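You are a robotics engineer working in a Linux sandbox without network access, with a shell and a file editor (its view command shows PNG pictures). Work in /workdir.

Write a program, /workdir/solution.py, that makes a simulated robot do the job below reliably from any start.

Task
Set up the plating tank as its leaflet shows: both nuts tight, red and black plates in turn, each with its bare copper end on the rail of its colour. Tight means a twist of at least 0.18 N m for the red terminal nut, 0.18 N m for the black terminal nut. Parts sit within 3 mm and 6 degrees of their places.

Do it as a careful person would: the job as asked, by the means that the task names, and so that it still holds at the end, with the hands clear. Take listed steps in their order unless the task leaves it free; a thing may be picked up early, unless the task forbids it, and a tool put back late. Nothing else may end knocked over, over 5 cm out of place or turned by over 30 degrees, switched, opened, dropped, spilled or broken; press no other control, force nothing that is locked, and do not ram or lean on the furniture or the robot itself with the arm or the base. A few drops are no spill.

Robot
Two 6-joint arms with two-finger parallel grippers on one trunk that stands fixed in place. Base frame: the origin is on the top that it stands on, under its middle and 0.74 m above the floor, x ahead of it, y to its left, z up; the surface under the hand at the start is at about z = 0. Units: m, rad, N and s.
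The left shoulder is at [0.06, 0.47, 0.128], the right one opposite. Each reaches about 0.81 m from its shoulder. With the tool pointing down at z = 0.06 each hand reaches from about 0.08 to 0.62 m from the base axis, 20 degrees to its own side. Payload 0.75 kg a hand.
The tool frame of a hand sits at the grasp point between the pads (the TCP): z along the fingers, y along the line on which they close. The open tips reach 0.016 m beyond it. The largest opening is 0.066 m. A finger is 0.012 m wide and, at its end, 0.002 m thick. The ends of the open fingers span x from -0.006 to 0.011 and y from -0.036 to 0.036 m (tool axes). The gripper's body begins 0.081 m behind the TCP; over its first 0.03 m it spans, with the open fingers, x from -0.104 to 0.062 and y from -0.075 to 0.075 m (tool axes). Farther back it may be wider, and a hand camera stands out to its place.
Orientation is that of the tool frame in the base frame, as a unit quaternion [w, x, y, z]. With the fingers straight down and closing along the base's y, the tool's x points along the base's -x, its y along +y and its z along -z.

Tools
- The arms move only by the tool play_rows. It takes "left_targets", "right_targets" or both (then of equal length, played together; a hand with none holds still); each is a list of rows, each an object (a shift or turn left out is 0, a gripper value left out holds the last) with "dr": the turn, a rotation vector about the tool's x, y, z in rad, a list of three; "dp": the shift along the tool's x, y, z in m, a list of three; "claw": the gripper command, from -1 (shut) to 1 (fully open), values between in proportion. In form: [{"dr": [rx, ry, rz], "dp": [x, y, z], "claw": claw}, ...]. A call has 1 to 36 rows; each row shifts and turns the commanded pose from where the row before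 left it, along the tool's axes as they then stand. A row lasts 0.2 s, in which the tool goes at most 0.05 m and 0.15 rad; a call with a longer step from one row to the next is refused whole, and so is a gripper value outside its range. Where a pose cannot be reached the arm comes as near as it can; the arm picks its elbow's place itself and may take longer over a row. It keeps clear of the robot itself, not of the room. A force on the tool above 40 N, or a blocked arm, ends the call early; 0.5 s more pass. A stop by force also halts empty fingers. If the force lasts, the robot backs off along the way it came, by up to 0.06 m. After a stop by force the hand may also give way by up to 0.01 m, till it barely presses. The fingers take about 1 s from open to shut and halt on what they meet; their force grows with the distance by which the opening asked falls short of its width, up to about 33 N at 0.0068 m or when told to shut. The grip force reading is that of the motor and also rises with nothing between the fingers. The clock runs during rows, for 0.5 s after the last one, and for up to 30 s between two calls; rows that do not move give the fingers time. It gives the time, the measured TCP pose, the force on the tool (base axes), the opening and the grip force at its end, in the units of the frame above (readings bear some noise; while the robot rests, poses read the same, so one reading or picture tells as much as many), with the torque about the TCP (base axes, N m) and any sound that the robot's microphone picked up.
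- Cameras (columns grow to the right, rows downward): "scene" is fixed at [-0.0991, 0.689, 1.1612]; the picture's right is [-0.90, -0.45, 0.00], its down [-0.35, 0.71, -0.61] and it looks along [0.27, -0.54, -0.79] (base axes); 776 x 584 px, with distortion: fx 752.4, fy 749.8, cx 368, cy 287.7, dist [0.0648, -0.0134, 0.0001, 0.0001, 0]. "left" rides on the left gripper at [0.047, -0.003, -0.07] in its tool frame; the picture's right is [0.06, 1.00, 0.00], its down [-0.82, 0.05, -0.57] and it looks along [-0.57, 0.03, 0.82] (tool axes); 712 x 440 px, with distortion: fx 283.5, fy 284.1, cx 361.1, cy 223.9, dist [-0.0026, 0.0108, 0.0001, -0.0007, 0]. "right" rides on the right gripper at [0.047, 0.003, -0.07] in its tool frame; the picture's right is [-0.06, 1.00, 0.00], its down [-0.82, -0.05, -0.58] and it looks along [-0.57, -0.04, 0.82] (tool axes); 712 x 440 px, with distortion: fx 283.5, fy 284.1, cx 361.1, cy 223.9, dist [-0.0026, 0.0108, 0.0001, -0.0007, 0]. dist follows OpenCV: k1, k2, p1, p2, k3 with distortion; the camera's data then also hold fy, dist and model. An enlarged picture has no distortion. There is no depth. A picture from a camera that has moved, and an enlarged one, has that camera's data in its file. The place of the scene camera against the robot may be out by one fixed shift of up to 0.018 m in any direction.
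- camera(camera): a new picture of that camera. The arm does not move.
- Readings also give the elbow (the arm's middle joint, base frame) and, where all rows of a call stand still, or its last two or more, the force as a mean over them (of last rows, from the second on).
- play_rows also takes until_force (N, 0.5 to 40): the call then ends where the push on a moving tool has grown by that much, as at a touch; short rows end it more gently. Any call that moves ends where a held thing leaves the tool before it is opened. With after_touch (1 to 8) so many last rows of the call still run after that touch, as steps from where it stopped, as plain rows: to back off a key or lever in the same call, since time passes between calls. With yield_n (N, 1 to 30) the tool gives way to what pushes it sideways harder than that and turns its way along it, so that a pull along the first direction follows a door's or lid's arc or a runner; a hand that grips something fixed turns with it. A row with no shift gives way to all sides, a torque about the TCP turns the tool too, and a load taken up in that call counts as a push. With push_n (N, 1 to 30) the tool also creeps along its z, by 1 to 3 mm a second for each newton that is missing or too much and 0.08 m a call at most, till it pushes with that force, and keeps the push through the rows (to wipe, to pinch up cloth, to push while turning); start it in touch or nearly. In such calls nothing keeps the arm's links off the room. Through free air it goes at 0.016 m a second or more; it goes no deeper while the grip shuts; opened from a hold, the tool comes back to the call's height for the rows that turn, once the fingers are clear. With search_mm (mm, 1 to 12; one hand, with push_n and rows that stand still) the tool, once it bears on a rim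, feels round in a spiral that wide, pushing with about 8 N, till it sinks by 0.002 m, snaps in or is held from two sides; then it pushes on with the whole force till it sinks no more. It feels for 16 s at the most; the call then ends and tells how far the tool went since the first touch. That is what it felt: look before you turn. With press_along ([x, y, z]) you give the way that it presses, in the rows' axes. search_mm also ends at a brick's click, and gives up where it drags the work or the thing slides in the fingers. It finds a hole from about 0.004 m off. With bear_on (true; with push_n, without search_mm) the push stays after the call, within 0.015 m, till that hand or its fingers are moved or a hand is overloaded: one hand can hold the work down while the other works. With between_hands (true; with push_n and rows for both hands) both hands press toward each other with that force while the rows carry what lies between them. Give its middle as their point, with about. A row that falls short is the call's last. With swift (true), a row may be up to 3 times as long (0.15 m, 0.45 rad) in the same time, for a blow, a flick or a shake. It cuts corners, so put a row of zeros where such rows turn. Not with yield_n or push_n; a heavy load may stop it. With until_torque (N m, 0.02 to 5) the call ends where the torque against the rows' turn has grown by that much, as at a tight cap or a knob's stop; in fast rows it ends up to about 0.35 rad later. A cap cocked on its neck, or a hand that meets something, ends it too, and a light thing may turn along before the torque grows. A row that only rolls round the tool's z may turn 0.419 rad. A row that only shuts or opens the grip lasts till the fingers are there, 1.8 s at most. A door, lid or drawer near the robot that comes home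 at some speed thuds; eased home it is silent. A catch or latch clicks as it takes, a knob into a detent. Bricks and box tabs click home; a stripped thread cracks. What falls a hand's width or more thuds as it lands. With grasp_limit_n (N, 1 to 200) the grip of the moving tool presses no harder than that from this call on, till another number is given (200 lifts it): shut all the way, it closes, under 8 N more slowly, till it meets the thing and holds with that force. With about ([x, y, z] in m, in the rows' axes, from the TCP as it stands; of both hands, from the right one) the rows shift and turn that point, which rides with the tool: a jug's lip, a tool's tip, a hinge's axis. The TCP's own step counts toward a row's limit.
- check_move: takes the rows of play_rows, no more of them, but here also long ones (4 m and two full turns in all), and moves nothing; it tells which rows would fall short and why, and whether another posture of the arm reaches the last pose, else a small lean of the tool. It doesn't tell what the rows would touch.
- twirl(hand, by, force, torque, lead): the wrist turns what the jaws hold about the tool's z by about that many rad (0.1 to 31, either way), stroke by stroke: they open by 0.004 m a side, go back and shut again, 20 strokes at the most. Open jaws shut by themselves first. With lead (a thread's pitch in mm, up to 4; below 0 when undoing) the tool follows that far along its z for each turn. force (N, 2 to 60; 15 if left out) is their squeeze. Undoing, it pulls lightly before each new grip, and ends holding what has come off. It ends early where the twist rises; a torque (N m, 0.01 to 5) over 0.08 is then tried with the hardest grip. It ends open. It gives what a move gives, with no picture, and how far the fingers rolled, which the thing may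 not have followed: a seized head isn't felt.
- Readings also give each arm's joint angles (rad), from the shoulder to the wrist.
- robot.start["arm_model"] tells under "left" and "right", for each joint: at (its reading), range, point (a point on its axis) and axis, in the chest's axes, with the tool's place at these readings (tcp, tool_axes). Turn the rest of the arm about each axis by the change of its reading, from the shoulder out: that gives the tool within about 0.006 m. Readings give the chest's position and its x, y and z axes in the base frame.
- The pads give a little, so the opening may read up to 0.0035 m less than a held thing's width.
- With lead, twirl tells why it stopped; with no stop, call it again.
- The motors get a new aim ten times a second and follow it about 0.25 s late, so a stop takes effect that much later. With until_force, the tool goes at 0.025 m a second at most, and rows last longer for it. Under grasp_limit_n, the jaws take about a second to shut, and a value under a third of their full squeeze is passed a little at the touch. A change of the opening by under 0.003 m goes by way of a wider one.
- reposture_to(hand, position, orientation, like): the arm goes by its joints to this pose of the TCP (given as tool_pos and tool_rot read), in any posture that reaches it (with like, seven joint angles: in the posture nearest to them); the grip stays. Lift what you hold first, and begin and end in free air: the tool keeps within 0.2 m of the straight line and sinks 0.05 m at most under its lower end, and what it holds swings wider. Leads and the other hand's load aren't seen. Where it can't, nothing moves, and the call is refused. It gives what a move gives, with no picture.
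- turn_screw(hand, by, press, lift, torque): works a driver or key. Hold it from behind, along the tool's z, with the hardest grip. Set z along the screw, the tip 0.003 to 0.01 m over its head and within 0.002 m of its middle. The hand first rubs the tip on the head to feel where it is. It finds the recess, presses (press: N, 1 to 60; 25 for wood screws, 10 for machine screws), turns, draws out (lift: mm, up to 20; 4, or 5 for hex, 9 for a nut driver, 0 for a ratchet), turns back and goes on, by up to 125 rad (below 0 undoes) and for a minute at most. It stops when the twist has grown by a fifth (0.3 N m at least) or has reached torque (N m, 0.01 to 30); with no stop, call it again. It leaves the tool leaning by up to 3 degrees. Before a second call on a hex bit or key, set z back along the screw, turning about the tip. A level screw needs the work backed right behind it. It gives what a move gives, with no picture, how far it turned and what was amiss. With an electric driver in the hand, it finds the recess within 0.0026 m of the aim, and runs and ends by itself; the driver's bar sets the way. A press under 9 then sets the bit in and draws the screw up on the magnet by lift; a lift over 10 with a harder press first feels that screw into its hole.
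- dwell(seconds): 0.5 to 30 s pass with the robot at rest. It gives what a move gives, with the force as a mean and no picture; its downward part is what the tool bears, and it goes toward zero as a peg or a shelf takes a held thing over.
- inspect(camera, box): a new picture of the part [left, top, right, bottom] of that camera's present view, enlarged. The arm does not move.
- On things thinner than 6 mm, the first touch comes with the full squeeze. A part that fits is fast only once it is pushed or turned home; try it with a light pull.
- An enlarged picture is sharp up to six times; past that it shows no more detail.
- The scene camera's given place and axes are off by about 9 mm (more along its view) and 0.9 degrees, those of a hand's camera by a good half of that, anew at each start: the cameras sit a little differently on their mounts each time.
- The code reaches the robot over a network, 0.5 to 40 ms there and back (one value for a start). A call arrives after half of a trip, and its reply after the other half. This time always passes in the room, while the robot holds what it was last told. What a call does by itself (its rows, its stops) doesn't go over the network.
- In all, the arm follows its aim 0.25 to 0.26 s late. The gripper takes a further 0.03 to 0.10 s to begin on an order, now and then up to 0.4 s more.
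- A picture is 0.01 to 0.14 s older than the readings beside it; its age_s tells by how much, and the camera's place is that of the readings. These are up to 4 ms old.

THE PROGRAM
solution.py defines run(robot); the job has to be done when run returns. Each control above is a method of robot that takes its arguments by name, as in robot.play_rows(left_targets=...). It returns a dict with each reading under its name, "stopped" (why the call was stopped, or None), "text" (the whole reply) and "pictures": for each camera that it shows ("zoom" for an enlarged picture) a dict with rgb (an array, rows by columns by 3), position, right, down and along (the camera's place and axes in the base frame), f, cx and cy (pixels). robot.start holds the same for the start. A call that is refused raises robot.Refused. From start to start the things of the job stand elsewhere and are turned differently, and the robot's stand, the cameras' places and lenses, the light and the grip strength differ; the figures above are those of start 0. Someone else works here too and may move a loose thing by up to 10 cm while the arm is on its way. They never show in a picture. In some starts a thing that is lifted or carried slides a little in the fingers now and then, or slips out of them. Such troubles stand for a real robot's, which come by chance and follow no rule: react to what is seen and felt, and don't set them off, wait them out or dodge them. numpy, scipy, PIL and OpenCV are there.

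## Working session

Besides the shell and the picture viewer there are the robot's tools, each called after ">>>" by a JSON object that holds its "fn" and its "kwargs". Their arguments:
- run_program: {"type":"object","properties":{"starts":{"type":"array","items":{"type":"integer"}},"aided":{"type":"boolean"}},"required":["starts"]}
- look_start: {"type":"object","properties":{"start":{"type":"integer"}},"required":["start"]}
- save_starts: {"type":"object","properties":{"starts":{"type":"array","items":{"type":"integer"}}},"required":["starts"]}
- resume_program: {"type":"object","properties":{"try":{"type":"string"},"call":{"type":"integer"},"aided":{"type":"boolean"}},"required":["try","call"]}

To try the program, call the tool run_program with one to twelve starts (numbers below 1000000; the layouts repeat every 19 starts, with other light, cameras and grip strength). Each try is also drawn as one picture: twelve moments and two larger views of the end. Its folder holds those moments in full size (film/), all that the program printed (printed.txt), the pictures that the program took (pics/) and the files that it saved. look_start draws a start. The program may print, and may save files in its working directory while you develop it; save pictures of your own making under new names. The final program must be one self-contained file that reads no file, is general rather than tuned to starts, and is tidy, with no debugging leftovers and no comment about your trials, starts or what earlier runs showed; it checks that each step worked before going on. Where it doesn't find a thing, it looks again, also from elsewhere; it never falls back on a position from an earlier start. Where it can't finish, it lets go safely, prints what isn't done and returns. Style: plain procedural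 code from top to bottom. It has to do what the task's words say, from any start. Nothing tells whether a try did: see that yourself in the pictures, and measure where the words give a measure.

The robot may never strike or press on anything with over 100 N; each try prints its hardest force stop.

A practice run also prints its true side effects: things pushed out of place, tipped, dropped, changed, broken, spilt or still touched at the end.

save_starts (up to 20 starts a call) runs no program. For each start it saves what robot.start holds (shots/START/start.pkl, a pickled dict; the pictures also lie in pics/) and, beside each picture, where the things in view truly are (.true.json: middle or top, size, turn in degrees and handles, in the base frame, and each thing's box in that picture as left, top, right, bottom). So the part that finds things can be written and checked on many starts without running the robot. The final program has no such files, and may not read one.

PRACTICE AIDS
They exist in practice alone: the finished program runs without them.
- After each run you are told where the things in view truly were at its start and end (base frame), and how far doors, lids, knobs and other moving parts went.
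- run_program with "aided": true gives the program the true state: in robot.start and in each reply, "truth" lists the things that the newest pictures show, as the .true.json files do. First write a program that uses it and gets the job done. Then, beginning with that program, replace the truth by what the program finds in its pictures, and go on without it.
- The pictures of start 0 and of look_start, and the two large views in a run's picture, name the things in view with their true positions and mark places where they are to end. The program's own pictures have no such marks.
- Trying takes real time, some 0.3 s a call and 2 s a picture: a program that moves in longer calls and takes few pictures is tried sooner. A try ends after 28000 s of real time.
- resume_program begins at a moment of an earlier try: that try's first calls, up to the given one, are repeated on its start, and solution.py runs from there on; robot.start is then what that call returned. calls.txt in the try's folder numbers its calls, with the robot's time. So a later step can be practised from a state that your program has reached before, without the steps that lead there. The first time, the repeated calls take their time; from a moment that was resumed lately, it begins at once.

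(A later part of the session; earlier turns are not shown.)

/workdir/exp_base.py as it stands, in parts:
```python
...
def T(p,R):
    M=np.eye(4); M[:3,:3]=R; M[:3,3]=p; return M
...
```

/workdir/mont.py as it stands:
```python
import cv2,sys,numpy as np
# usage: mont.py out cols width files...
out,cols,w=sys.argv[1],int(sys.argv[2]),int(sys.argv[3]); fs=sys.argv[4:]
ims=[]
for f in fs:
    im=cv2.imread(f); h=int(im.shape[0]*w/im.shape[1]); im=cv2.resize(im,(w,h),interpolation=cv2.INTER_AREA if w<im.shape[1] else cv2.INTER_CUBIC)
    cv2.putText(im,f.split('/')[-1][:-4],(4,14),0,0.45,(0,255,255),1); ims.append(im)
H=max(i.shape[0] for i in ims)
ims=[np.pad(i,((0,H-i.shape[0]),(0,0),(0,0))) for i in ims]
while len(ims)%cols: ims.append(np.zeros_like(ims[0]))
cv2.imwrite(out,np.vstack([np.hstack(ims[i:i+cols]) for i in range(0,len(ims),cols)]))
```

>>> {"fn": "run_program", "kwargs": {"starts": [5], "aided": true}}

```text
start 5: the program ran to its end; ended at 244 s after 180 calls; force stops 0; side effects: none; picture: runs/006_start5/film.png
truly, at the start (base frame, m): plating tank middle [0.19, 0.135, 0.054], turned 168.0 degrees; air sparger middle [0.315, 0.421, 0.069], turned 6.0 degrees; red bus rail middle [0.274, 0.581, 0.012], turned -142.0 degrees; black bus rail middle [0.343, 0.494, 0.023], turned 6.0 degrees; anode plate middle [0.337, -0.017, 0.062], turned -101.0 degrees; cathode plate middle [0.311, -0.142, 0.062], turned -101.0 degrees; anode plate middle [0.33, -0.048, 0.062], turned -101.0 degrees; cathode plate middle [0.305, -0.174, 0.062], turned -101.0 degrees; anode plate middle [0.324, -0.08, 0.062], turned -101.0 degrees; cathode plate middle [0.299, -0.205, 0.062], turned -101.0 degrees; anode plate middle [0.318, -0.111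, 0.062], turned -101.0 degrees; immersion heater middle [0.398, 0.357, 0.053], turned -84.0 degrees; stem thermometer middle [0.343, 0.351, 0.053], turned -84.0 degrees; reference probe middle [0.293, 0.346, 0.053], turned -84.0 degrees; red terminal nut middle [0.407, 0.104, 0.009], turned 164.0 degrees; black terminal nut middle [0.409, 0.192, 0.009], turned 142.0 degrees
truly, at the end (base frame, m): plating tank middle [0.19, 0.135, 0.054], turned 168.0 degrees; air sparger middle [0.315, 0.421, 0.069], turned 6.0 degrees; red bus rail middle [0.274, 0.581, 0.012], turned -142.0 degrees; black bus rail middle [0.343, 0.494, 0.023], turned 6.0 degrees; anode plate middle [0.337, -0.017, 0.062], turned -101.0 degrees; cathode plate middle [0.311, -0.142, 0.062], turned -101.0 degrees; anode plate middle [0.33, -0.048, 0.062], turned -101.0 degrees; cathode plate middle [0.305, -0.174, 0.062], turned -101.0 degrees; anode plate middle [0.324, -0.08, 0.062], turned -101.0 degrees; cathode plate middle [0.299, -0.205, 0.062], turned -101.0 degrees; anode plate middle [0.318, -0.111, 0.062], turned -101.0 degrees; immersion heater middle [0.398, 0.357, 0.053], turned -84.0 degrees; stem thermometer middle [0.343, 0.351, 0.053], turned -84.0 degrees; reference probe middle [0.293, 0.346, 0.053], turned -84.0 degrees; red terminal nut middle [0.407, 0.104, 0.009], turned 164.0 degrees; black terminal nut middle [0.409, 0.192, 0.009], turned 142.0 degrees
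 ]
dither 2 -1 [ -6.4  -6.1   5.4   1.7  -6.4 -10.5] [ 0.    1.   -0.4  -0.23 -0.34 -0.23]
posture [ 0.1776  0.1372  1.5917 -0.      1.4127  0.7012]
[ 1  1 -1  1  1  1] [ -5.1  -1.4   7.9   1.3  -1.  -11.2] [-4.9 -0.1  3.8  2.3  3.4 -8.5] [-8.6, 2.8, -3.0] [0.04, -0.1, -0.14]
[-1 -1  1 -1 -1 -1] [  1.2  21.7 -13.9  13.5  10.7   5.3] [ 2.3 18.2 -8.2  7.4  4.5  3.8] [11.0, -1.9, 0.4] [-0.05, 0.13, 0.16]
[ 1  1  1 -1  1 -1] [-5.9 -3.  -9.4  5.1 -4.1  4.9] [-5.5  1.8 -8.7  5.3  5.7  3.7] [-3.3, 0.5, 1.1] [0.01, -0.12, 0.13]
[-1 -1 -1  1 -1  1] [ 1.7 21.   5.4  1.  11.1 -9.5] [ 1.8 20.5  4.6  1.9  9.8 -9.5] [0.9, -0.6, -3.4] [0.09, 0.09, -0.17]
dither 1 1 [-5.3 11.3  0.8  7.8 -0.2 -6.3] [ 0.4   0.5  -4.7  -0.32  0.75  0.02]
dither 1 -1 [-2.6  4.8 -3.   4.4  2.8 -3. ] [ 0.4   0.1  -1.   -0.2   0.3   0.02]
dither 2 1 [-1.7  7.7 -0.8  5.1  8.4  2.2] [-1.2  -0.1  -2.8  -0.13  0.92  0.27]
dither 2 -1 [ 1.3  8.3 -2.  -1.1  0.8 -2.1] [ 0.6  -0.4  -2.7   0.13  0.39 -0.2 ]
[0.19, 0.135, 0.1] 0 0 [0.169  0.135  0.2392] 74
[0.19, 0.135, 0.1] -40 0 [0.1787 0.1445 0.2202] 77
[0.19, 0.135, 0.1] -90 0 [0.19   0.1498 0.2202] 80
[0.19, 0.135, 0.1] -90 -25 [0.19   0.0976 0.2152] 85
[0.19, 0.135, 0.1] -130 0 [0.2035 0.1511 0.2392] 90
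[0.19, 0.135, 0.1] -180 0 [0.211  0.135  0.2392] 93
[0.19, 0.135, 0.1] 40 0 [0.1739 0.1215 0.2392] 96
[0.19, 0.135, 0.1] 90 0 [0.19   0.1202 0.2202] 99
[0.29, 0.113, 0.1] -12 0 [0.2937 0.1122 0.1631] 102
[0.29, 0.113, 0.1] -60 0 [0.2903 0.1124 0.1727] 105
[0.29, 0.113, 0.1] -150 0 [0.2894 0.1127 0.1727] 108
[0.09, 0.157, 0.1] -190 0 [0.0863 0.1576 0.1631] 113
[0.09, 0.157, 0.1] -120 0 [0.0897 0.1564 0.1727] 116
[0.09, 0.157, 0.1] -50 0 [0.0904 0.1565 0.1727] 119
[0.315, 0.421, 0.03] 0 0 [0.2786 0.421  0.2168] 124
[0.315, 0.421, 0.03] -90 0 [0.315  0.4574 0.2168] 127
[0.315, 0.421, 0.03] -170 0 [0.3509 0.4273 0.2168] 130
[0.315, 0.421, 0.03] 90 0 [0.315  0.3846 0.2168] 134
[0.343, 0.351, 0.07] -90 0 [0.343  0.3627 0.1807] 137
[0.343, 0.351, 0.07] -40 15 [0.3124 0.3767 0.1739] 140
[0.343, 0.351, 0.07] 90 0 [0.343  0.3393 0.1807] 143
[0.407, 0.15, 0.01] -30 0 [0.3995 0.1543 0.1112] 148
[0.407, 0.15, 0.01] -60 15 [0.387  0.1846 0.1139] 151
[0.274, 0.581, 0.012] 40 0 [0.2721 0.5794 0.0942] 156
[0.274, 0.581, 0.012] 90 0 [0.274  0.5786 0.0942] 159
0 0 [ 0.3032 -0.111   0.2102] 163
45 0 [ 0.3075 -0.1215  0.2102] 166
90 0 [ 0.318  -0.132   0.2292] 169
130 0 [ 0.3275 -0.1223  0.2102] 172
-45 0 [ 0.3075 -0.1005  0.2102] 175
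-80 0 [ 0.3144 -0.0903  0.2292] 178
```

```bash
cd /workdir; D=$(ls -d runs/* | tail -1); ls $D/pics | grep png | tr '\n' ' '; head -38 $D/printed.txt
```

```text
000_left.png 000_right.png 000_scene.png 091_zoom.png 094_zoom.png 098_zoom.png 103_zoom.png 109_zoom.png 112_zoom.png 116_zoom.png 119_zoom.png 123_zoom.png 126_zoom.png 130_zoom.png 135_zoom.png 139_zoom.png 142_zoom.png 148_zoom.png 151_zoom.png 154_zoom.png 159_zoom.png 162_zoom.png 166_zoom.png 169_zoom.png 175_zoom.png 178_zoom.png 184_zoom.png 187_zoom.png 191_zoom.png 195_zoom.png 198_zoom.png 201_zoom.png 205_zoom.png 208_zoom.png 209_zoom.png 210_zoom.png [ 0.6287 -0.2083  1.5225  0.0001  1.8446  0.6267] [0.63, -0.209, 0.0, 1.524, 0.0, 1.845, 0.627]
posture [ 0.9332 -0.0723  1.749  -0.      1.4649  0.9332]
[ 1  1 -1  1  1  1] [ -2.   -5.4  10.2 -11.6  -0.5  -7.8] [-3.2 -5.2  9.1 -7.1  0.9 -3.3] [-2.8, 5.2, -2.3] [0.1, -0.04, -0.13]
[-1 -1  1 -1 -1 -1] [ 3.5 13.3 -6.7  0.2  5.8  7.6] [ 3.7 13.1 -6.  -4.3  4.3  8.5] [4.1, -6.7, 1.4] [-0.04, 0.07, 0.15]
[ 1  1  1 -1  1 -1] [-1.5 -5.3 -4.  -7.1 -3.1  5.2] [-1.4 -3.9 -4.1 -6.7 -1.6  5.3] [-0.1, 0.8, 2.1] [-0.02, -0.04, 0.12]
[-1 -1 -1  1 -1  1] [ 7.3 13.8  9.3 -8.9  5.3 -4.4] [  9.   11.6   9.7 -10.    1.4  -2.6] [0.8, -1.1, -3.9] [0.1, -0.05, -0.17]
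dither 1 1 [ 5.2  6.3  0.  -5.9  1.8  5.8] [-0.4  -0.4  -2.1   0.57  0.    0.  ]
dither 1 -1 [ 6.2  4.6 -2.2 -6.8  0.   4.9] [-0.1  -1.1  -0.9   0.34 -0.23 -0.11]
dither 2 1 [ 5.5  5.8  1.9 -5.   6.  10. ] [-1.4   0.5  -2.5   0.8   0.23  0.23]
dither 2 -1 [ 3.3  3.1  1.2 -5.2 -0.7  1.8] [ 0.   -0.1  -1.4   0.34 -0.11 -0.11]
posture [ 1.0987  0.6579  0.7765 -0.      1.7072  0.4005]
[ 1  1 -1  1  1  1] [  0.1   2.6   5.4 -12.3   1.1  -8.1] [  0.5   4.    3.2 -10.8   3.2  -7.3] [-6.7, 14.2, -4.7] [-0.06, -0.13, -0.11]
[-1 -1  1 -1 -1 -1] [  3.4  31.8 -12.6  -6.    7.6  13.7] [  3.2  32.1 -11.4  -7.4   7.3   8.9] [9.5, -17.8, 3.7] [0.02, 0.11, 0.12]
[ 1  1  1 -1  1 -1] [-1.3  6.6 -5.5 -7.9  7.4  4.5] [ -0.1  11.  -10.4 -10.7  10.6   5.1] [-6.8, 15.4, -4.6] [-0.08, 0.01, 0.1]
[-1 -1 -1  1 -1  1] [  6.6  36.4 -10.5 -12.9  18.6  -3.5] [  5.8  37.4 -16.4  -9.9  20.8  -3.8] [-1.1, -0.2, -4.0] [0.1, -0.08, -0.14]
dither 1 1 [ 1.5 19.4 -2.7 -8.   7.1  0.7] [ 0.6   0.6  -9.4   1.42  0.21  0.01]
dither 1 -1 [  4.7  14.   -9.7 -13.2   5.2   3.1] [ 0.6  -0.9  -4.5   0.82 -0.42  0.01]
dither 2 1 [ 1.1 18.1 -9.6 -4.8  6.9  2.6] [ 0.7  -0.6  -6.7   0.91  0.16  0.12]
dither 2 -1 [  1.2  19.4 -15.3  -9.1   9.7  -4.2] [ 1.6  -0.6  -5.7   0.94 -0.1  -0.24]
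posture [ 0.353  -0.5184  2.1501 -0.      1.5099  0.353 ]
[ 1  1 -1  1  1  1] [-11.6  -6.5  16.3  -0.4  -7.6 -17.9] [ -9.3  -5.1  14.5   0.5  -5.4 -15.6] [-4.5, 3.5, -4.5] [0.02, -0.09, -0.12]
[-1 -1  1 -1 -1 -1] [-3.   1.6 -0.   7.1 -2.7 -6.1] [-1.   0.5  0.6  2.6 -2.8 -5.7] [3.0, -1.4, 2.9] [-0.06, 0.07, 0.0]
[ 1  1  1 -1  1 -1] [-10.4  -8.8   1.4   3.2  -6.5  -5.2] [-11.4  -7.5   1.1   4.4  -3.7  -6.3] [-0.5, 0.5, 0.0] [-0.05, -0.05, 0.08]
[-1 -1 -1  1 -1  1] [ 2.3 -0.2 14.1 -1.   2.2 -9.5] [ -0.4  -1.   13.6   2.3   0.3 -10.4] [0.4, -0.7, -3.6] [0.11, 0.05, -0.11]
dither 1 1 [-3.7 -5.1  3.8  3.1 -1.9 -1.9] [-0.7   0.4  -0.1  -0.23 -0.11  0.11]
dither 1 -1 [-2.6 -4.   4.3  3.1 -3.6 -0.8] [-0.5   0.1  -0.5  -0.23 -0.11  0.11]
dither 2 1 [-7.5 -5.   3.   5.  -2.  -7.8] [-0.4   0.7   0.1  -0.34 -0.11  0.  ]
dither 2 -1 [ -6.4  -6.1   5.4   1.7  -6.4 -10.5] [ 0.    1.   -0.4  -0.23 -0.34 -0.23]
posture [ 0.1776  0.1372  1.5917 -0.      1.4127  0.7012]
[ 1  1 -1  1  1  1] [ -5.1  -1.4   7.9   1.3  -1.  -11.2] [-4.9 -0.1  3.8  2.3  3.4 -8.5] [-8.6, 2.8, -3.0] [0.04, -0.1, -0.14]
[-1 -1  1 -1 -1 -1] [  1.2  21.7 -13.9  13.5  10.7   5.3] [ 2.3 18.2 -8.2  7.4  4.5  3.8] [11.0, -1.9, 0.4] [-0.05, 0.13, 0.16]
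[ 1  1  1 -1  1 -1] [-5.9 -3.  -9.4  5.1 -4.1  4.9] [-5.5  1.8 -8.7  5.3  5.7  3.7] [-3.3, 0.5, 1.1] [0.01, -0.12, 0.13]
[-1 -1 -1  1 -1  1] [ 1.7 21.   5.4  1.  11.1 -9.5] [ 1.8 20.5  4.6  1.9  9.8 -9.5] [0.9, -0.6, -3.4] [0.09, 0.09, -0.17]
dither 1 1 [-5.3 11.3  0.8  7.8 -0.2 -6.3] [ 0.4   0.5  -4.7  -0.32  0.75  0.02]
dither 1 -1 [-2.6  4.8 -3.   4.4  2.8 -3. ] [ 0.4   0.1  -1.   -0.2   0.3   0.02]
dither 2 1 [-1.7  7.7 -0.8  5.1  8.4  2.2] [-1.2  -0.1  -2.8  -0.13  0.92  0.27]
dither 2 -1 [ 1.3  8.3 -2.  -1.1  0.8 -2.1] [ 0.6  -0.4  -2.7   0.13  0.39 -0.2 ]
[0.19, 0.135, 0.1] 0 0 [0.169  0.135  0.2392] 74
```

```bash
cd /workdir; P=runs/006_start5/pics; L=($(ls $P/*zoom.png)); python3 mont.py v/a.png 3 640 ${L[0]} ${L[2]} ${L[3]} ${L[@]:8:6}; python3 mont.py v/b.png 3 640 ${L[15]} ${L[16]} ${L[18]} ${L[20]} ${L[22]} ${L[23]} ${L[25]} ${L[27]} ${L[29]}
```

```text
(no output)
```

View /workdir/v/a.png

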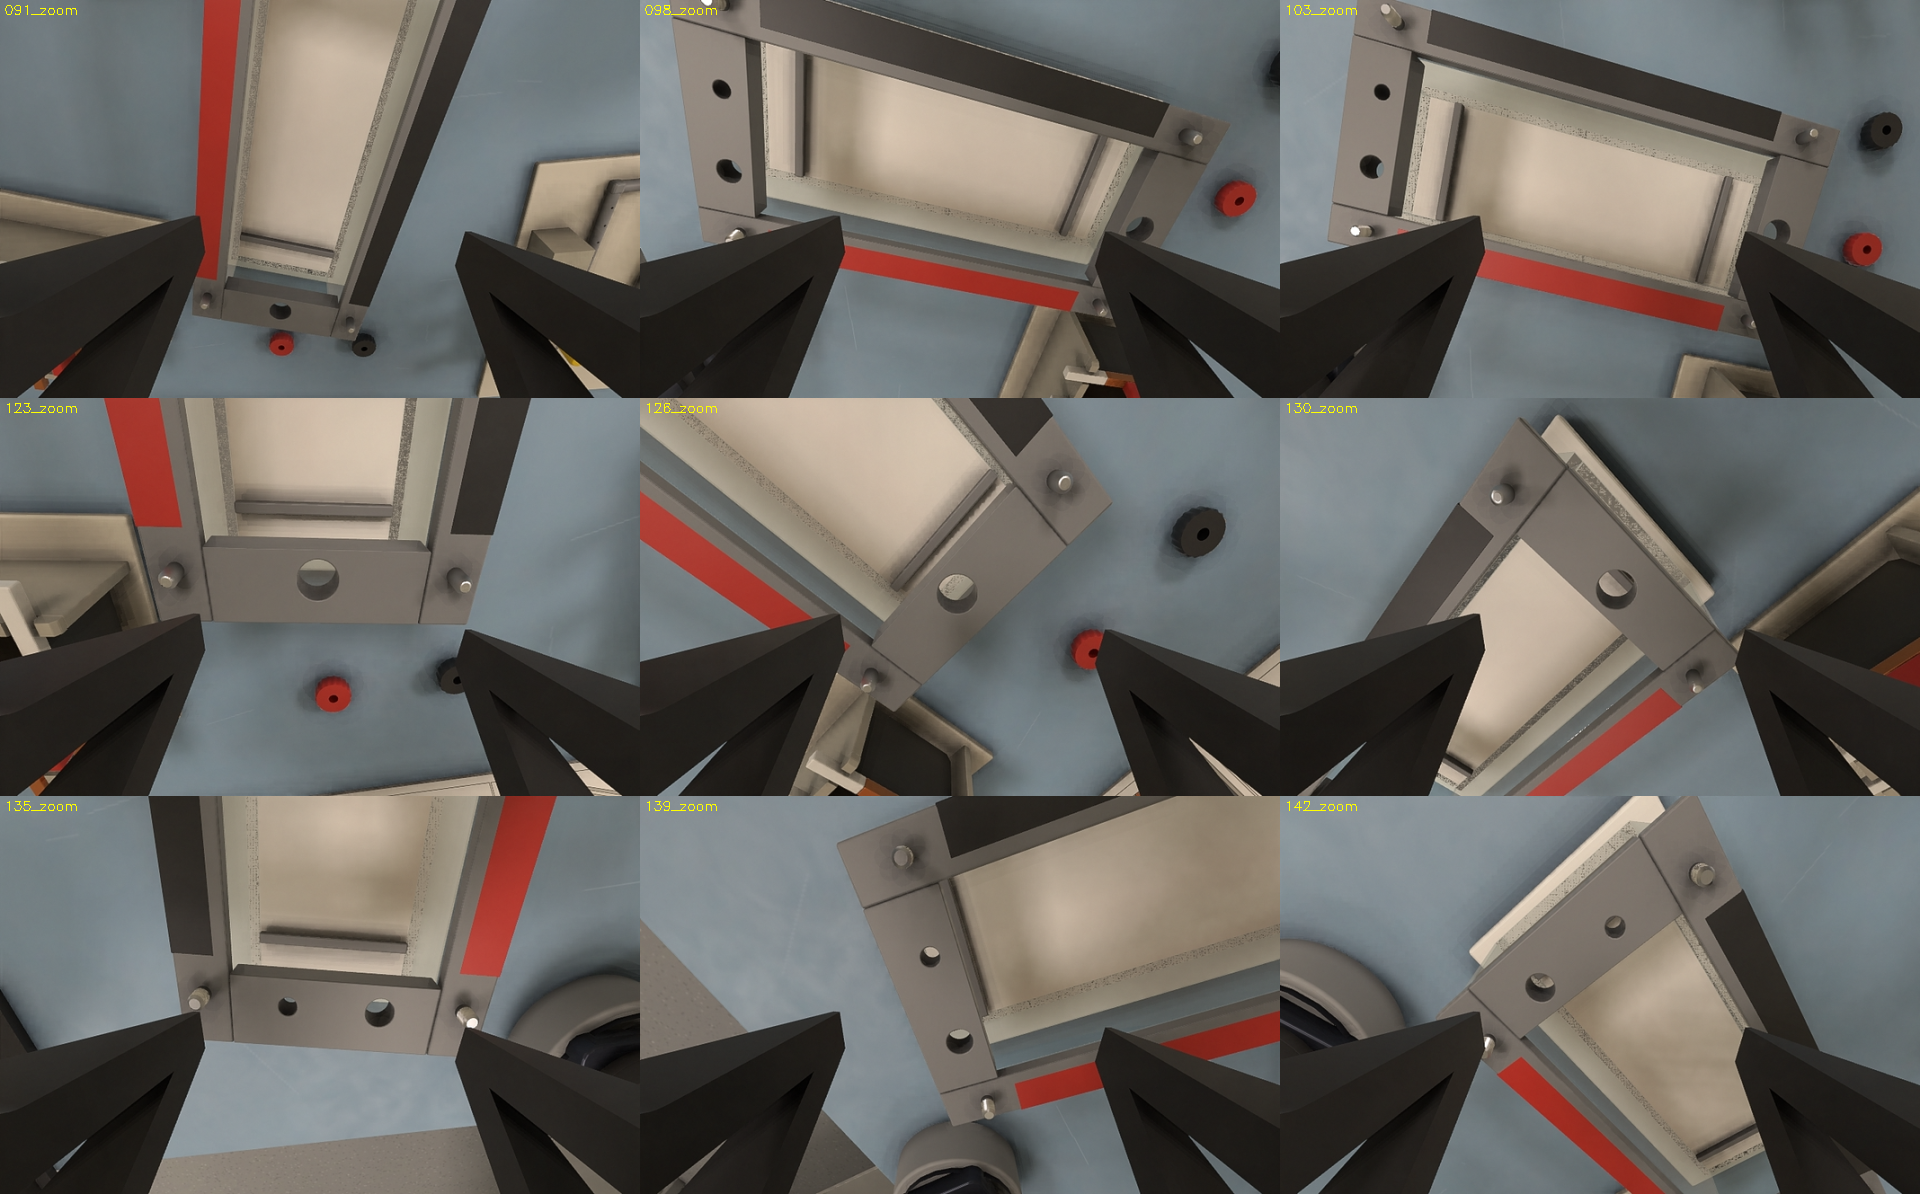

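View /workdir/v/b.png

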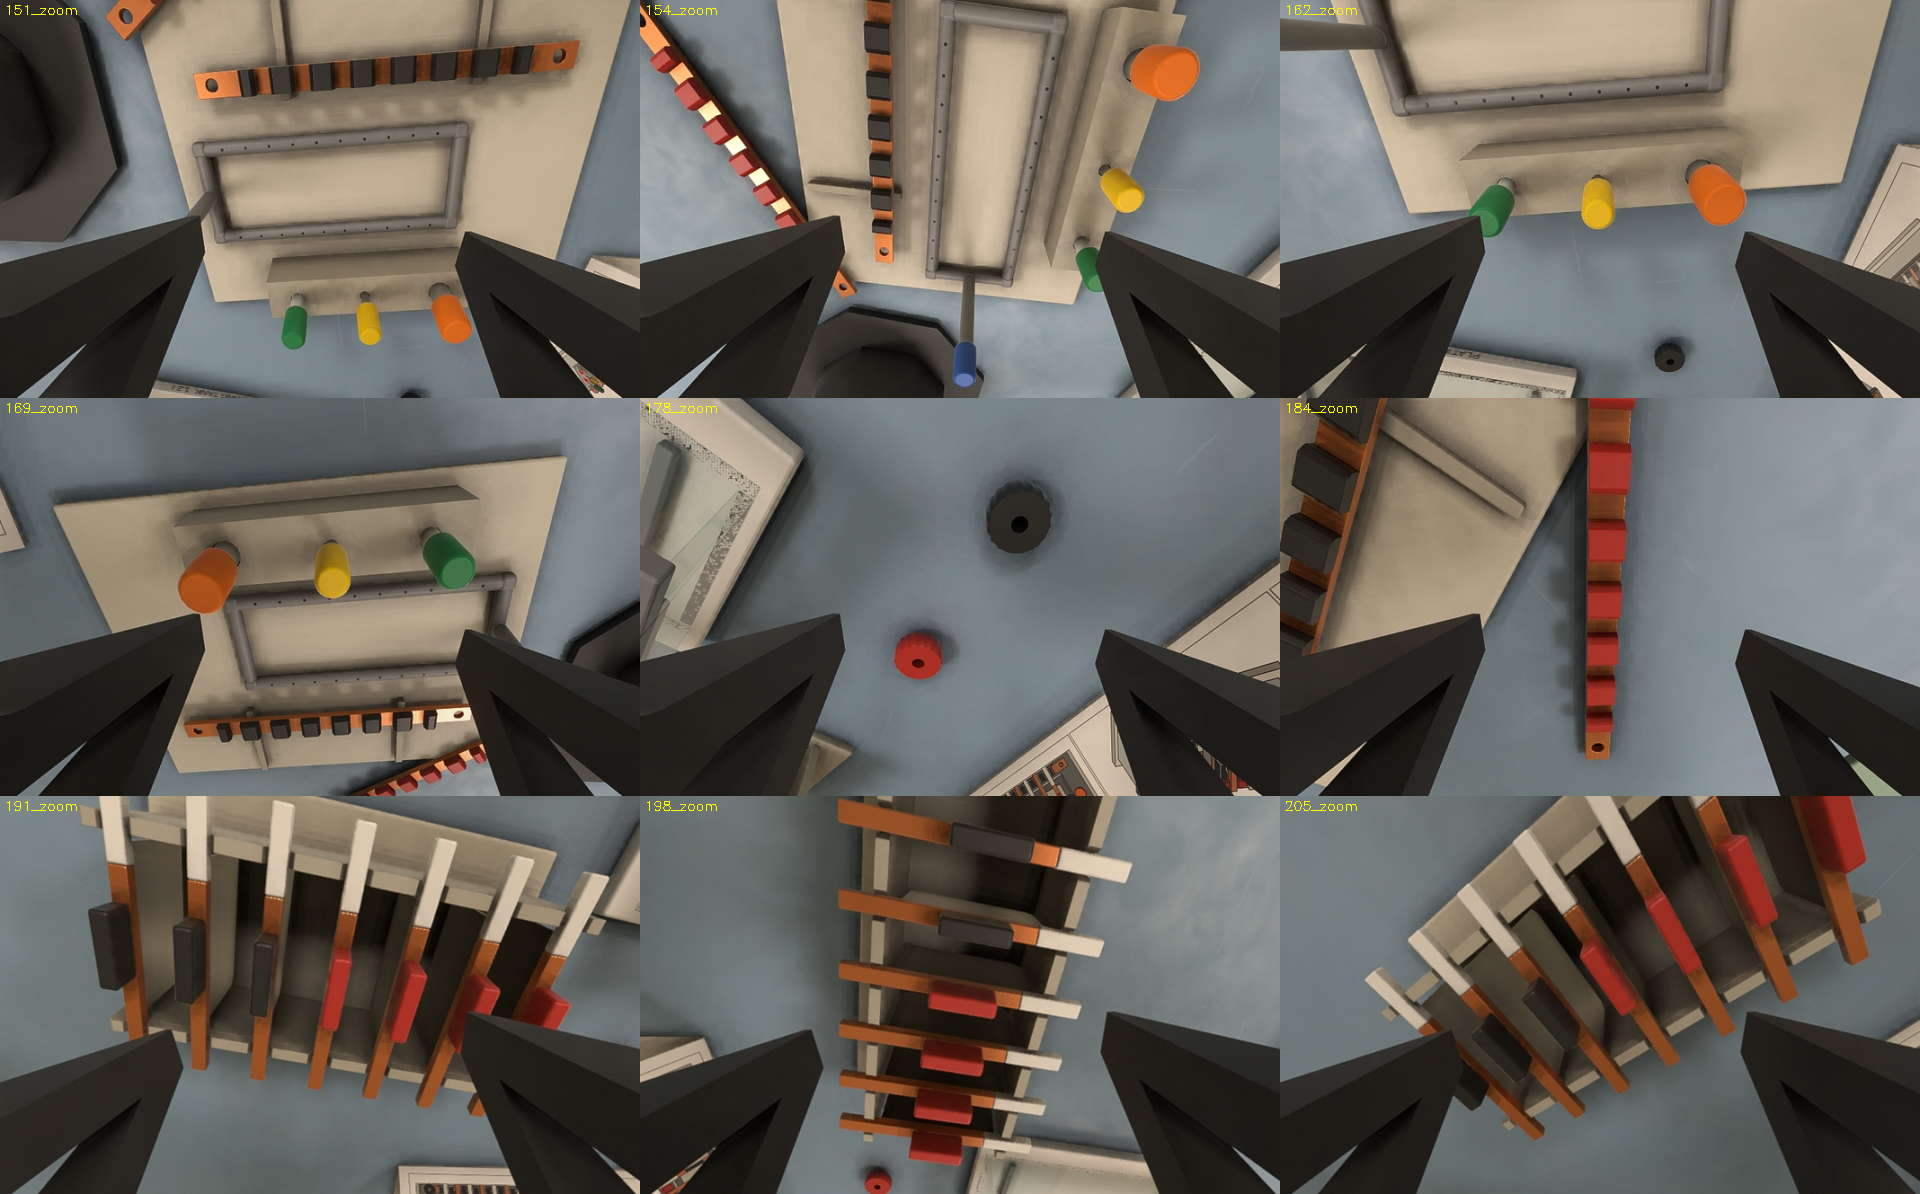

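```bash
cd /workdir; cat > dev.py <<'EOF'
import numpy as np, cv2, json, pickle, glob
from scipy.spatial.transform import Rotation as Rot
np.set_printoptions(precision=4, suppress=True, linewidth=200)
def loadpic(f):
    f=f[:-4] if f.endswith('.png') else f
    d=json.load(open(f+'.json')); d['rgb']=cv2.imread(f+'.png')[:,:,::-1].copy()
    for k in ('position','right','down','along','dist'):
        if k in d: d[k]=np.array(d[k],float)
    return d
def truth(s):
    seen={}
    for c in ['scene','left','right']:
        for t in json.load(open(f'/workdir/shots/{s%19}/pics/000_{c}.true.json'))['things']: seen[(t['name'],tuple(t['centre']))]=t
    return list(seen.values())
def rect(p,c,yaw,z,hx,hy,res=4):
    xs=np.arange(-hx*res,hx*res)/res/1000; ys=-np.arange(-hy*res,hy*res)/res/1000
    X,Y=np.meshgrid(xs,ys); a=np.radians(yaw)
    P=np.stack([c[0]+X*np.cos(a)-Y*np.sin(a),c[1]+X*np.sin(a)+Y*np.cos(a),X*0+z],-1)-p['position']
    d=P@p['along']; u=P@p['right']/d*p['f']+p['cx']; v=P@p['down']/d*p['f']+p['cy']
    im=cv2.remap(p['rgb'][:,:,::-1].copy(),u.astype('f4'),v.astype('f4'),cv2.INTER_CUBIC); im=np.clip(im*1.5,0,255).astype('u1')
    o=im.copy()
    for x in range(-hx//10*10,hx,10): cv2.line(o,((x+hx)*res,0),((x+hx)*res,2*hy*res),(255,255,0) if x%50==0 else (200,200,200),1)
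    for y in range(-hy//10*10,hy,10): cv2.line(o,(0,(y+hy)*res),(2*hx*res,(y+hy)*res),(255,255,0) if y%50==0 else (200,200,200),1)
    return cv2.addWeighted(o,.35,im,.65,0)
EOF
python3 -c "
from dev import *
P='runs/004_start5/pics/'
a=rect(loadpic(P+'010_zoom'),[.19,.135],168,.096,150,80,5)
b=rect(loadpic(P+'012_zoom'),[.33,.45],6,.018,150,80,5)
cv2.imwrite('v/a.png',np.vstack([a,b]))
c=rect(loadpic(P+'011_zoom'),[.318,-.111],-11,.088,90,50,6)
cv2.imwrite('v/b.png',c)
"
```

```text
(no output)
```

View /workdir/v/a.png

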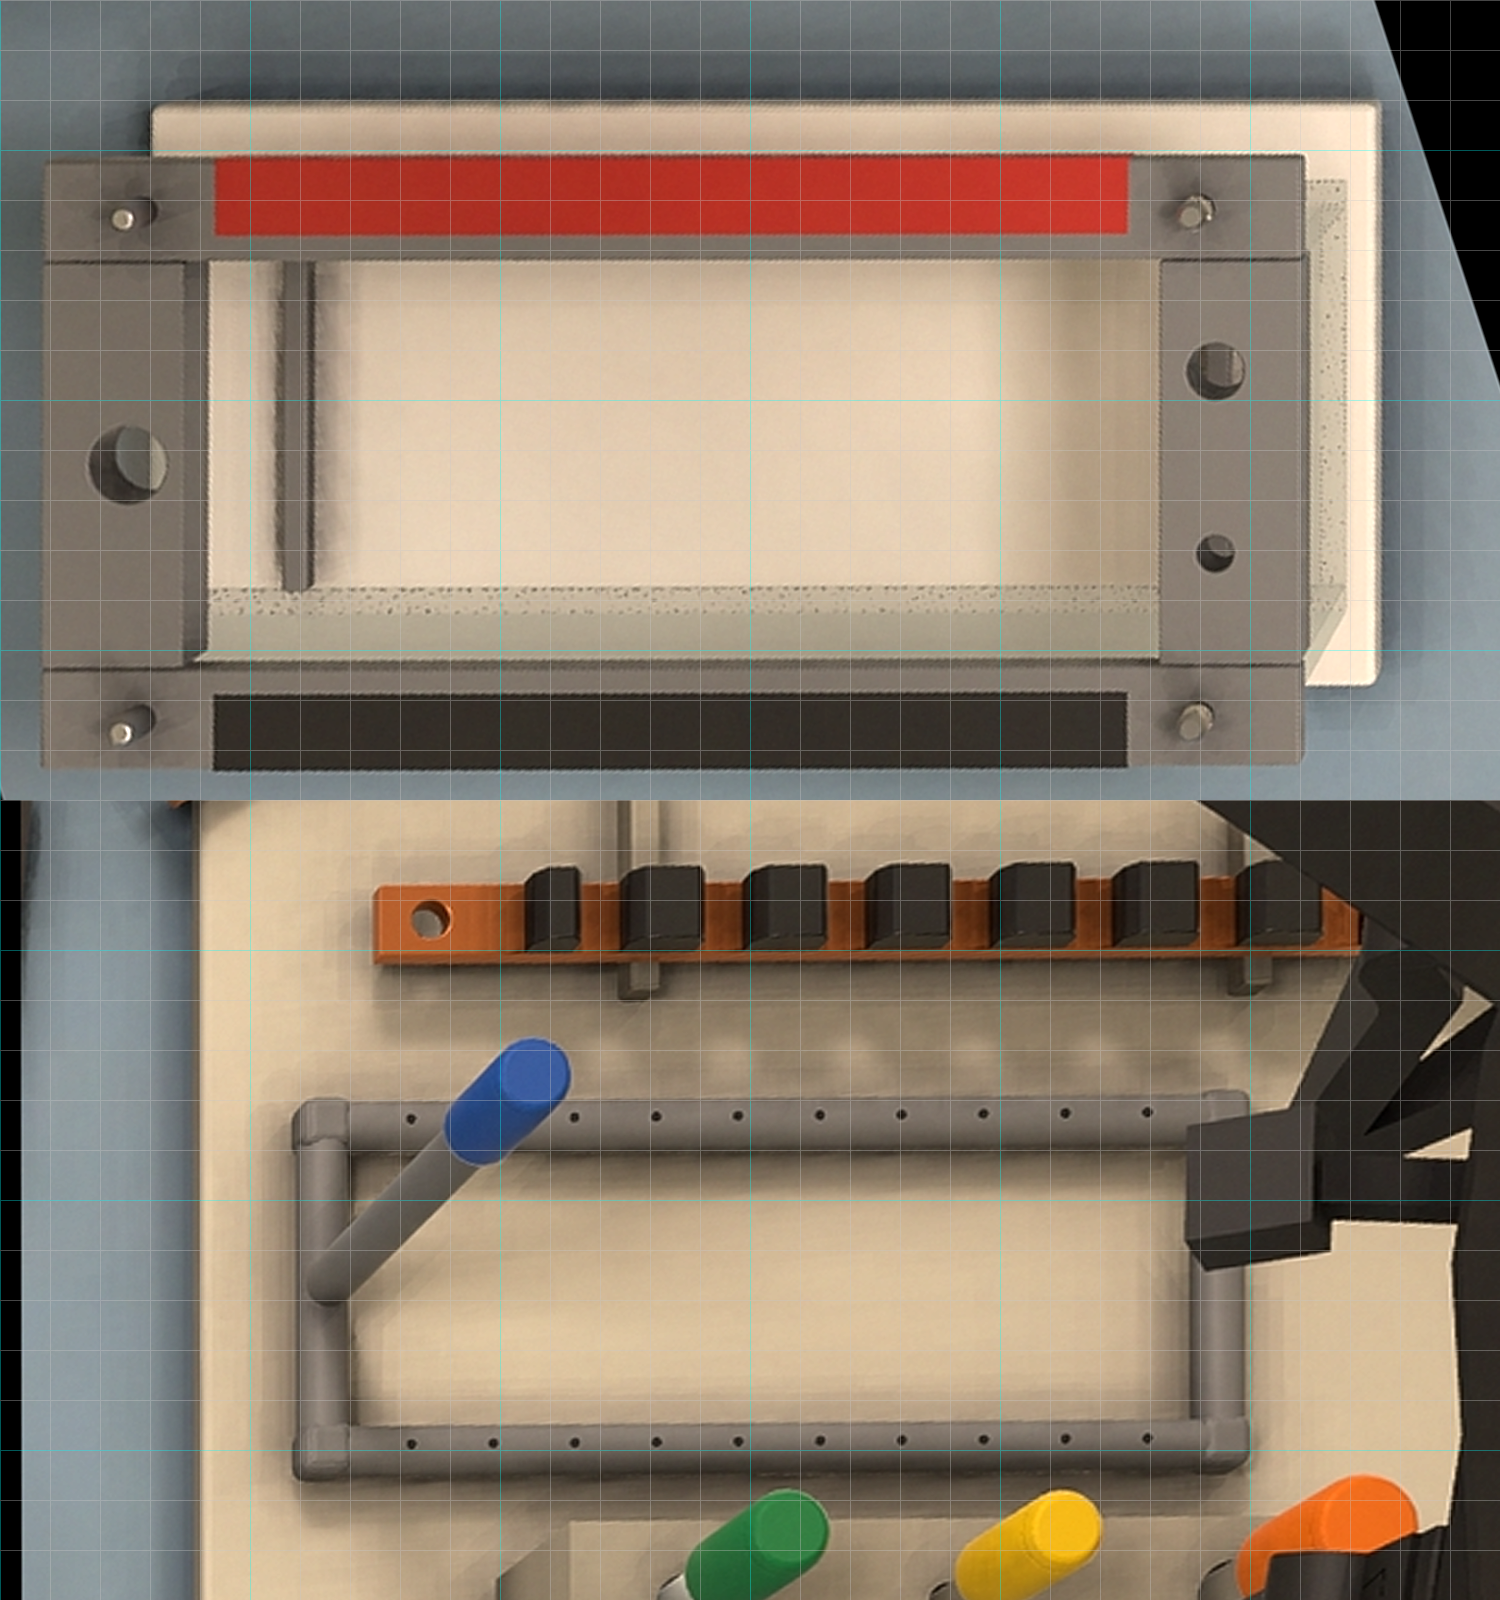

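View /workdir/v/b.png

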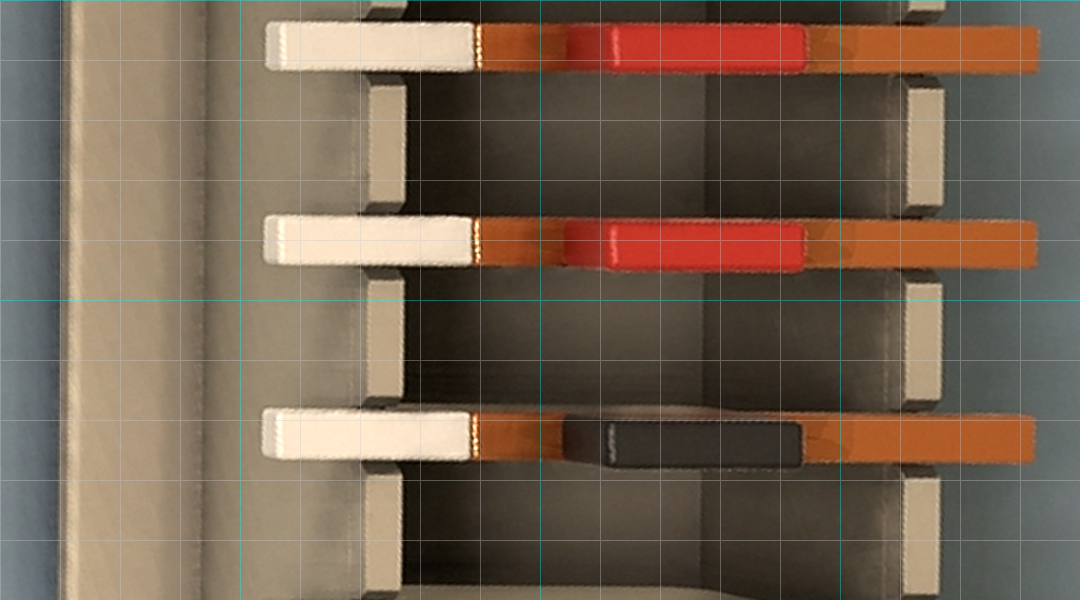

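```bash
mkdir -p /workdir/src; cd /workdir; cat > vis0.py <<'EOF'
import numpy as np, cv2
from scipy.spatial import ConvexHull
from scipy.spatial.transform import Rotation as Rot
NAMES=['red','copper','orange','yellow','green','blue','black','grey','white','steel','any','mask']
CID={n:i for i,n in enumerate(NAMES)}
# mean and spread of log(r/g), log(g/b), log brightness
TONE=np.array([[1.15,.1,5.0,.3,.25,.6],[.65,.75,5.0,.22,.3,.6],[.7,1.1,5.3,.22,.4,.5],[.2,1.6,5.2,.2,.5,.5],[-1,.6,4.7,.4,.3,.6],[-.6,-.6,4.9,.35,.3,.6],
 [0,0,3.7,.2,.2,.55],[0,0,4.6,.12,.12,.5],[.03,.08,5.3,.12,.15,.4],[0,0,4.8,.2,.2,1.2],[0,0,4.5,9,9,9],[0,0,4.5,9,9,9]])
def likeness(rgb,k):
    l=np.log(rgb+8.); f=np.stack([l[...,0]-l[...,1],l[...,1]-l[...,2],l.max(-1)],-1)
    z=(f-TONE[k][...,:3])/TONE[k][...,3:]
    return np.exp(-.5*(np.maximum(abs(z)-.7,0)**2).sum(-1))
def pose(p=(0,0,0),R=np.eye(3)):
    M=np.eye(4); M[:3,:3]=R; M[:3,3]=p; return M
def at(M,P): return np.asarray(P)@M[:3,:3].T+M[:3,3]
inv=np.linalg.inv
def box(x0,x1,y0,y1,z0,z1): return [(x,y,z) for x in (x0,x1) for y in (y0,y1) for z in (z0,z1)]
def lathe(x,y,rings,n=24):
    a=np.arange(n)*2*np.pi/n
    return [(x+r*np.cos(t),y+r*np.sin(t),z) for r,z in rings for t in a]
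def build(solids,step=3,topo=None):
    rows=[];planes=[];first=[];tp=[]
    for i,(c,pts) in enumerate(solids):
        V=np.array(pts,float)/1000
        if topo is not None:
            idx=topo['tp'][i]; rows.append(V[idx[:,0].astype(int)]*(1-idx[:,2:])+V[idx[:,1].astype(int)]*idx[:,2:]); continue
        h=ConvexHull(V); eq=h.equations; first.append(len(planes)); planes+=list(np.unique(eq.round(6),axis=0)); t_=[]
        for f,tri in enumerate(h.simplices):
            for k,g in enumerate(h.neighbors[f]):
                if g>f and eq[f,:3]@eq[g,:3]<.99999:
                    ia,ib=np.delete(tri,k); a,b=V[ia],V[ib]; L=np.linalg.norm(b-a); n=max(1,round(L*1000/step))
                    if L<.0004: continue
                    for t in (np.arange(n)+.5)/n: rows.append(np.r_[a+(b-a)*t,(b-a)/L,eq[f,:3],eq[g,:3],i,L/n]); t_.append((ia,ib,t))
        tp.append(np.array(t_))
    if topo is not None: return np.vstack(rows)
    r=np.array(rows)
    return dict(P=r[:,:3],T=r[:,3:6],N1=r[:,6:9],N2=r[:,9:12],solid=r[:,12].astype(int),L=r[:,13],planes=np.array(planes),first=np.array(first),colour=np.array([CID[c] for c,_ in solids]),tp=tp)
def camera_of(p):
    R=Rot.from_matrix(np.array([p['right'],p['down'],p['along']]).T).as_matrix()
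    return pose(p['position'],R)
def cast(model,o,D):
    pl=model['planes']; den=D@pl[:,:3].T; den[abs(den)<1e-12]=1e-12; t=-(pl[:,:3]@o+pl[:,3])/den
    tin=np.maximum.reduceat(np.where(den<0,t,-1e9),model['first'],1); tout=np.minimum.reduceat(np.where(den>0,t,1e9),model['first'],1)
    tin=np.where((tin<tout)&(tout>0),tin,np.inf); k=tin.argmin(1)
    return tin[np.arange(len(D)),k],k
def project(p,X): return X[...,:2]/X[...,2:]*p['f']+[p['cx'],p['cy']]
def outline(p,model,M,others=(),gap=1.5):
    "M: model in camera frame"
    o=inv(M)[:3,3]; D=model['P']-o
    i=np.flatnonzero((model['N1']*D).sum(1)*(model['N2']*D).sum(1)<0)
    X=at(M,model['P'][i]); uv=project(p,X); H,W=p['rgb'].shape[:2]
    i=i[(X[:,2]>.01)&(uv>3).all(1)&(uv<[W-4,H-4]).all(1)]
    D=D[i]; m=np.cross(model['T'][i],D); m*=np.sign((m*(model['N1'][i]+model['N2'][i])).sum(1))[:,None]/np.linalg.norm(m,axis=1)[:,None]
    d=np.linalg.norm(D,axis=1)[:,None]*gap/p['f']; rays=np.vstack([D-m*d,D+m*d]); n=len(i)
    t,k=cast(model,o,rays); col=np.where(np.isfinite(t),model['colour'][k],-1); k=np.where(np.isfinite(t),k,-1)
    for mo,Mo in others:
        A=inv(Mo)@M; t2,k2=cast(mo,at(A,o),rays@A[:3,:3].T); near=t2<t; t=np.where(near,t2,t); col=np.where(near,mo['colour'][k2],col); k=np.where(near,-1,k)
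    own=model['colour'][model['solid'][i]]
    keep=(k[:n]==model['solid'][i])&(col[n:]!=own)&(col[n:]!=CID['mask'])&(own!=CID['mask'])&((t[n:]>.93)|(k[n:]>=0))
    i=i[keep]; nrm=(m[keep]@M[:3,:3].T)[:,:2]; nrm/=np.linalg.norm(nrm,axis=1)[:,None]
    return i,nrm,own[keep],col[n:][keep]
def find_edges(p,uv,nrm,cin,cout,R):
    s=np.arange(-R-2,R+2.1,1.); tan=nrm[:,::-1]*[1,-1]
    Q=uv[:,None]+nrm[:,None]*s[:,None]
    prof=sum(cv2.remap(p['img'],(Q+tan[:,None]*j).astype('f4'),None,cv2.INTER_LINEAR,borderMode=cv2.BORDER_REPLICATE) for j in (-1.5,0,1.5))/3
    g=np.linalg.norm(prof[:,2:]-prof[:,:-2],axis=2)
    a,b=prof[:,:-4],prof[:,4:]
    fin=likeness(a,cin[:,None]); fo=np.where((cout>=0)[:,None],likeness(b,cout[:,None]),1)*np.where((cin<CID['grey'])[:,None],1-.7*likeness(b,cin[:,None]),1)
    g0,g1,g2=g[:,:-2],g[:,1:-1],g[:,2:]
    sc=g1/(g1+25)*fin*(.15+.85*fo)*((g1>=g0)&(g1>g2)&(g1>7))*np.exp(-.7*(s[2:-2]/R)**2)
    j=sc.argmax(1); r=np.arange(len(j)); g0,g1,g2=g0[r,j],g1[r,j],g2[r,j]
    off=s[2:-2][j]+np.clip(.5*(g0-g2)/(g0-2*g1+g2-1e-6),-.5,.5)
    return off,sc[r,j]
def twist(x): return pose(x[:3],Rot.from_rotvec(x[3:]).as_matrix())
def untwist(M): return np.r_[M[:3,3],Rot.from_matrix(M[:3,:3]).as_rotvec()]
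def fit(p,model,M0,sig,others=(),ranges=(16,12,8,5,3,3),start=None):
    M=M0.copy() if start is None else start.copy(); Pr=np.diag(1/np.array(sig)**2)
    for R in ranges:
        i,nrm,cin,cout=outline(p,model,M,others); P=model['P'][i]
        if len(i)<6: return M,0,None
        uv=project(p,at(M,P)); off,sc=find_edges(p,uv,nrm,cin,cout,R); tgt=uv+nrm*off[:,None]
        w0=np.minimum(sc/.3,1)*(sc>.04)*np.minimum(model['L'][i]/.003,1)
        for it in range(6):
            X=at(M,P); u=project(p,X); r=((tgt-u)*nrm).sum(1)
            g=np.c_[nrm,-(nrm*X[:,:2]).sum(1)/X[:,2]]*p['f']/X[:,2:]@M[:3,:3]; J=np.c_[g,np.cross(P,g)]
            w=w0/(1+(r/max(.5,R/3*.7**it))**2)**2
            H=J.T@(J*w[:,None])+Pr; M=M@twist(np.linalg.solve(H,J.T@(w*r)-Pr@untwist(inv(M0)@M)))
    L=model['L'][i]
    return M,(L*((abs(r)<1.2)&(sc>.08))).sum()/L.sum(),dict(i=i,nrm=nrm,tgt=tgt,w=w,r=r,sc=sc,H=H,u=u,cin=cin)
def draw(im,d,z=1):
    for u,t,r,s in zip(d['u'],d['tgt'],d['r'],d['sc']):
        cv2.circle(im,(int((u[0]+.5)*z*16-8),int((u[1]+.5)*z*16-8)),16,(0,255,0) if abs(r)<1.2 and s>.08 else (255,0,255),-1,cv2.LINE_AA,4)
def prep(p,gain=(1,1,1)):
    p['img']=(p['rgb']*np.array(gain)).astype('f4'); p['C']=camera_of(p); return p
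EOF
cat > mod0.py <<'EOF'
from vis0 import *
TP=dict(ox=124,oy=60,ix=96,iy=40,th=6,dth=10,sx=90,s0=44.6,s1=60,px=104,py=50,pr=3,ph=9,ptr=1.7,pth=12,sr=3,sh=11,str=2,sth=13,bx=-107.3,br=7.7,mx=107,my=18,mr=5.7,nx=107,ny=-18,nr=3.7,z0=-95,z1=-85,Bx=130,By=62)
def tank(q):
    s=[]
    for g in (1,-1):
        s+=[('grey',box(-q['ox'],q['ox'],g*q['iy'],g*q['oy'],-q['th'],0)),('grey',box(g*q['ix'],g*q['ox'],-q['iy'],q['iy'],-q['dth'],0)),
            ('red' if g>0 else 'black',box(-q['sx'],q['sx'],g*q['s0'],g*q['s1'],-.05,.1)),
            ('steel',lathe(-q['px'],g*q['py'],[(q['pr'],0),(q['pr'],q['ph']),(q['ptr'],q['pth'])],16)),
            ('steel',lathe(q['px'],g*q['py'],[(q['sr'],0),(q['sr'],q['sh']),(q['str'],q['sth'])],16))]
    for x,y,r in ((q['bx'],0,q['br']),(q['mx'],q['my'],q['mr']),(q['nx'],q['ny'],q['nr'])): s.append(('any',lathe(x,y,[(r,-.05),(r,.05)])))
    s.append(('white',box(-q['Bx'],q['Bx'],-q['By'],q['By'],q['z0'],q['z1'])))
    return s
EOF
cat > t1.py <<'EOF'
from dev import *
from mod0 import *
fs=sorted(glob.glob('runs/006_start5/pics/*zoom.png'))
m=build(tank(TP)); W=pose([.19,.135,.095],Rot.from_euler('z',168,degrees=True).as_matrix())
ims=[];out={}
for f in fs[:14]:
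    p=prep(loadpic(f),(.93,1,1.06)); M0=inv(p['C'])@W
    best=None
    for dx in (-.012,0,.012):
      for dy in (-.012,0,.012):
        M,q,d=fit(p,m,M0,[.02]*3+[.1]*3,ranges=(24,16,12,8,5,3,3),start=pose([dx,dy,0])@M0)
        if best is None or q>best[1]: best=M,q,d
    M,q,d=best; out[f]=M
    E=inv(p['C'])@W@inv(M)
    print(f[-12:],round(q,2),np.r_[(W@inv(M))[:3,3]-p['C'][:3,3]]*1000,np.degrees(Rot.from_matrix((W@inv(M))[:3,:3]@p['C'][:3,:3].T).as_rotvec()))
    im=p['rgb'][:,:,::-1].copy(); draw(im,d); ims.append(im)
pickle.dump(out,open('v/tankposes.pkl','wb'))
cv2.imwrite('v/a.png',np.vstack([np.hstack([ims[2],ims[3]]),np.hstack([ims[8],ims[13]])]))
EOF
time python3 t1.py
```

```text
091_zoom.png 0.77 [ 4.2408 -7.8128 -0.2469] [ 2.6706 -1.6835 -1.231 ]
094_zoom.png 0.7 [ 0.8273 -3.4008  1.0453] [ 1.3383 -2.4354 -1.6044]
098_zoom.png 0.76 [ 0.4492 -3.1701  3.4672] [ 1.1906 -2.0513 -1.673 ]
103_zoom.png 0.57 [0.2652 0.0564 3.5934] [-0.4462 -1.2372 -1.2676]
109_zoom.png 0.74 [-0.2951 -0.6569  2.8057] [ 0.5065 -1.9132 -1.5626]
112_zoom.png 0.84 [3.4961 3.5904 2.165 ] [-0.1243 -0.638  -1.4533]
116_zoom.png 0.74 [0.5348 2.71   1.4747] [ 0.436  -2.1287 -1.6364]
119_zoom.png 0.68 [3.8994 2.391  2.6465] [ 0.5492 -1.0622 -1.4605]
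123_zoom.png 0.66 [-2.0186  0.5042  0.2722] [ 0.6796 -2.9    -2.0654]
126_zoom.png 0.7 [-1.6566 -4.0681  3.5975] [ 2.0719 -2.4302 -1.7008]
130_zoom.png 0.59 [-0.3602 -3.5685  4.2115] [ 1.7278 -1.3261 -1.7965]
135_zoom.png 0.63 [ 3.6351 -3.0792  3.6046] [ 0.9046 -0.7469 -2.235 ]
139_zoom.png 0.52 [-4.469  -2.6253  6.1968] [ 0.951  -2.2633 -1.8648]
142_zoom.png 0.58 [ 1.4273 -3.8353  2.478 ] [ 1.0272 -2.3634 -2.0479]
real	0m11.768s
user	0m22.931s
sys	0m0.100s
```

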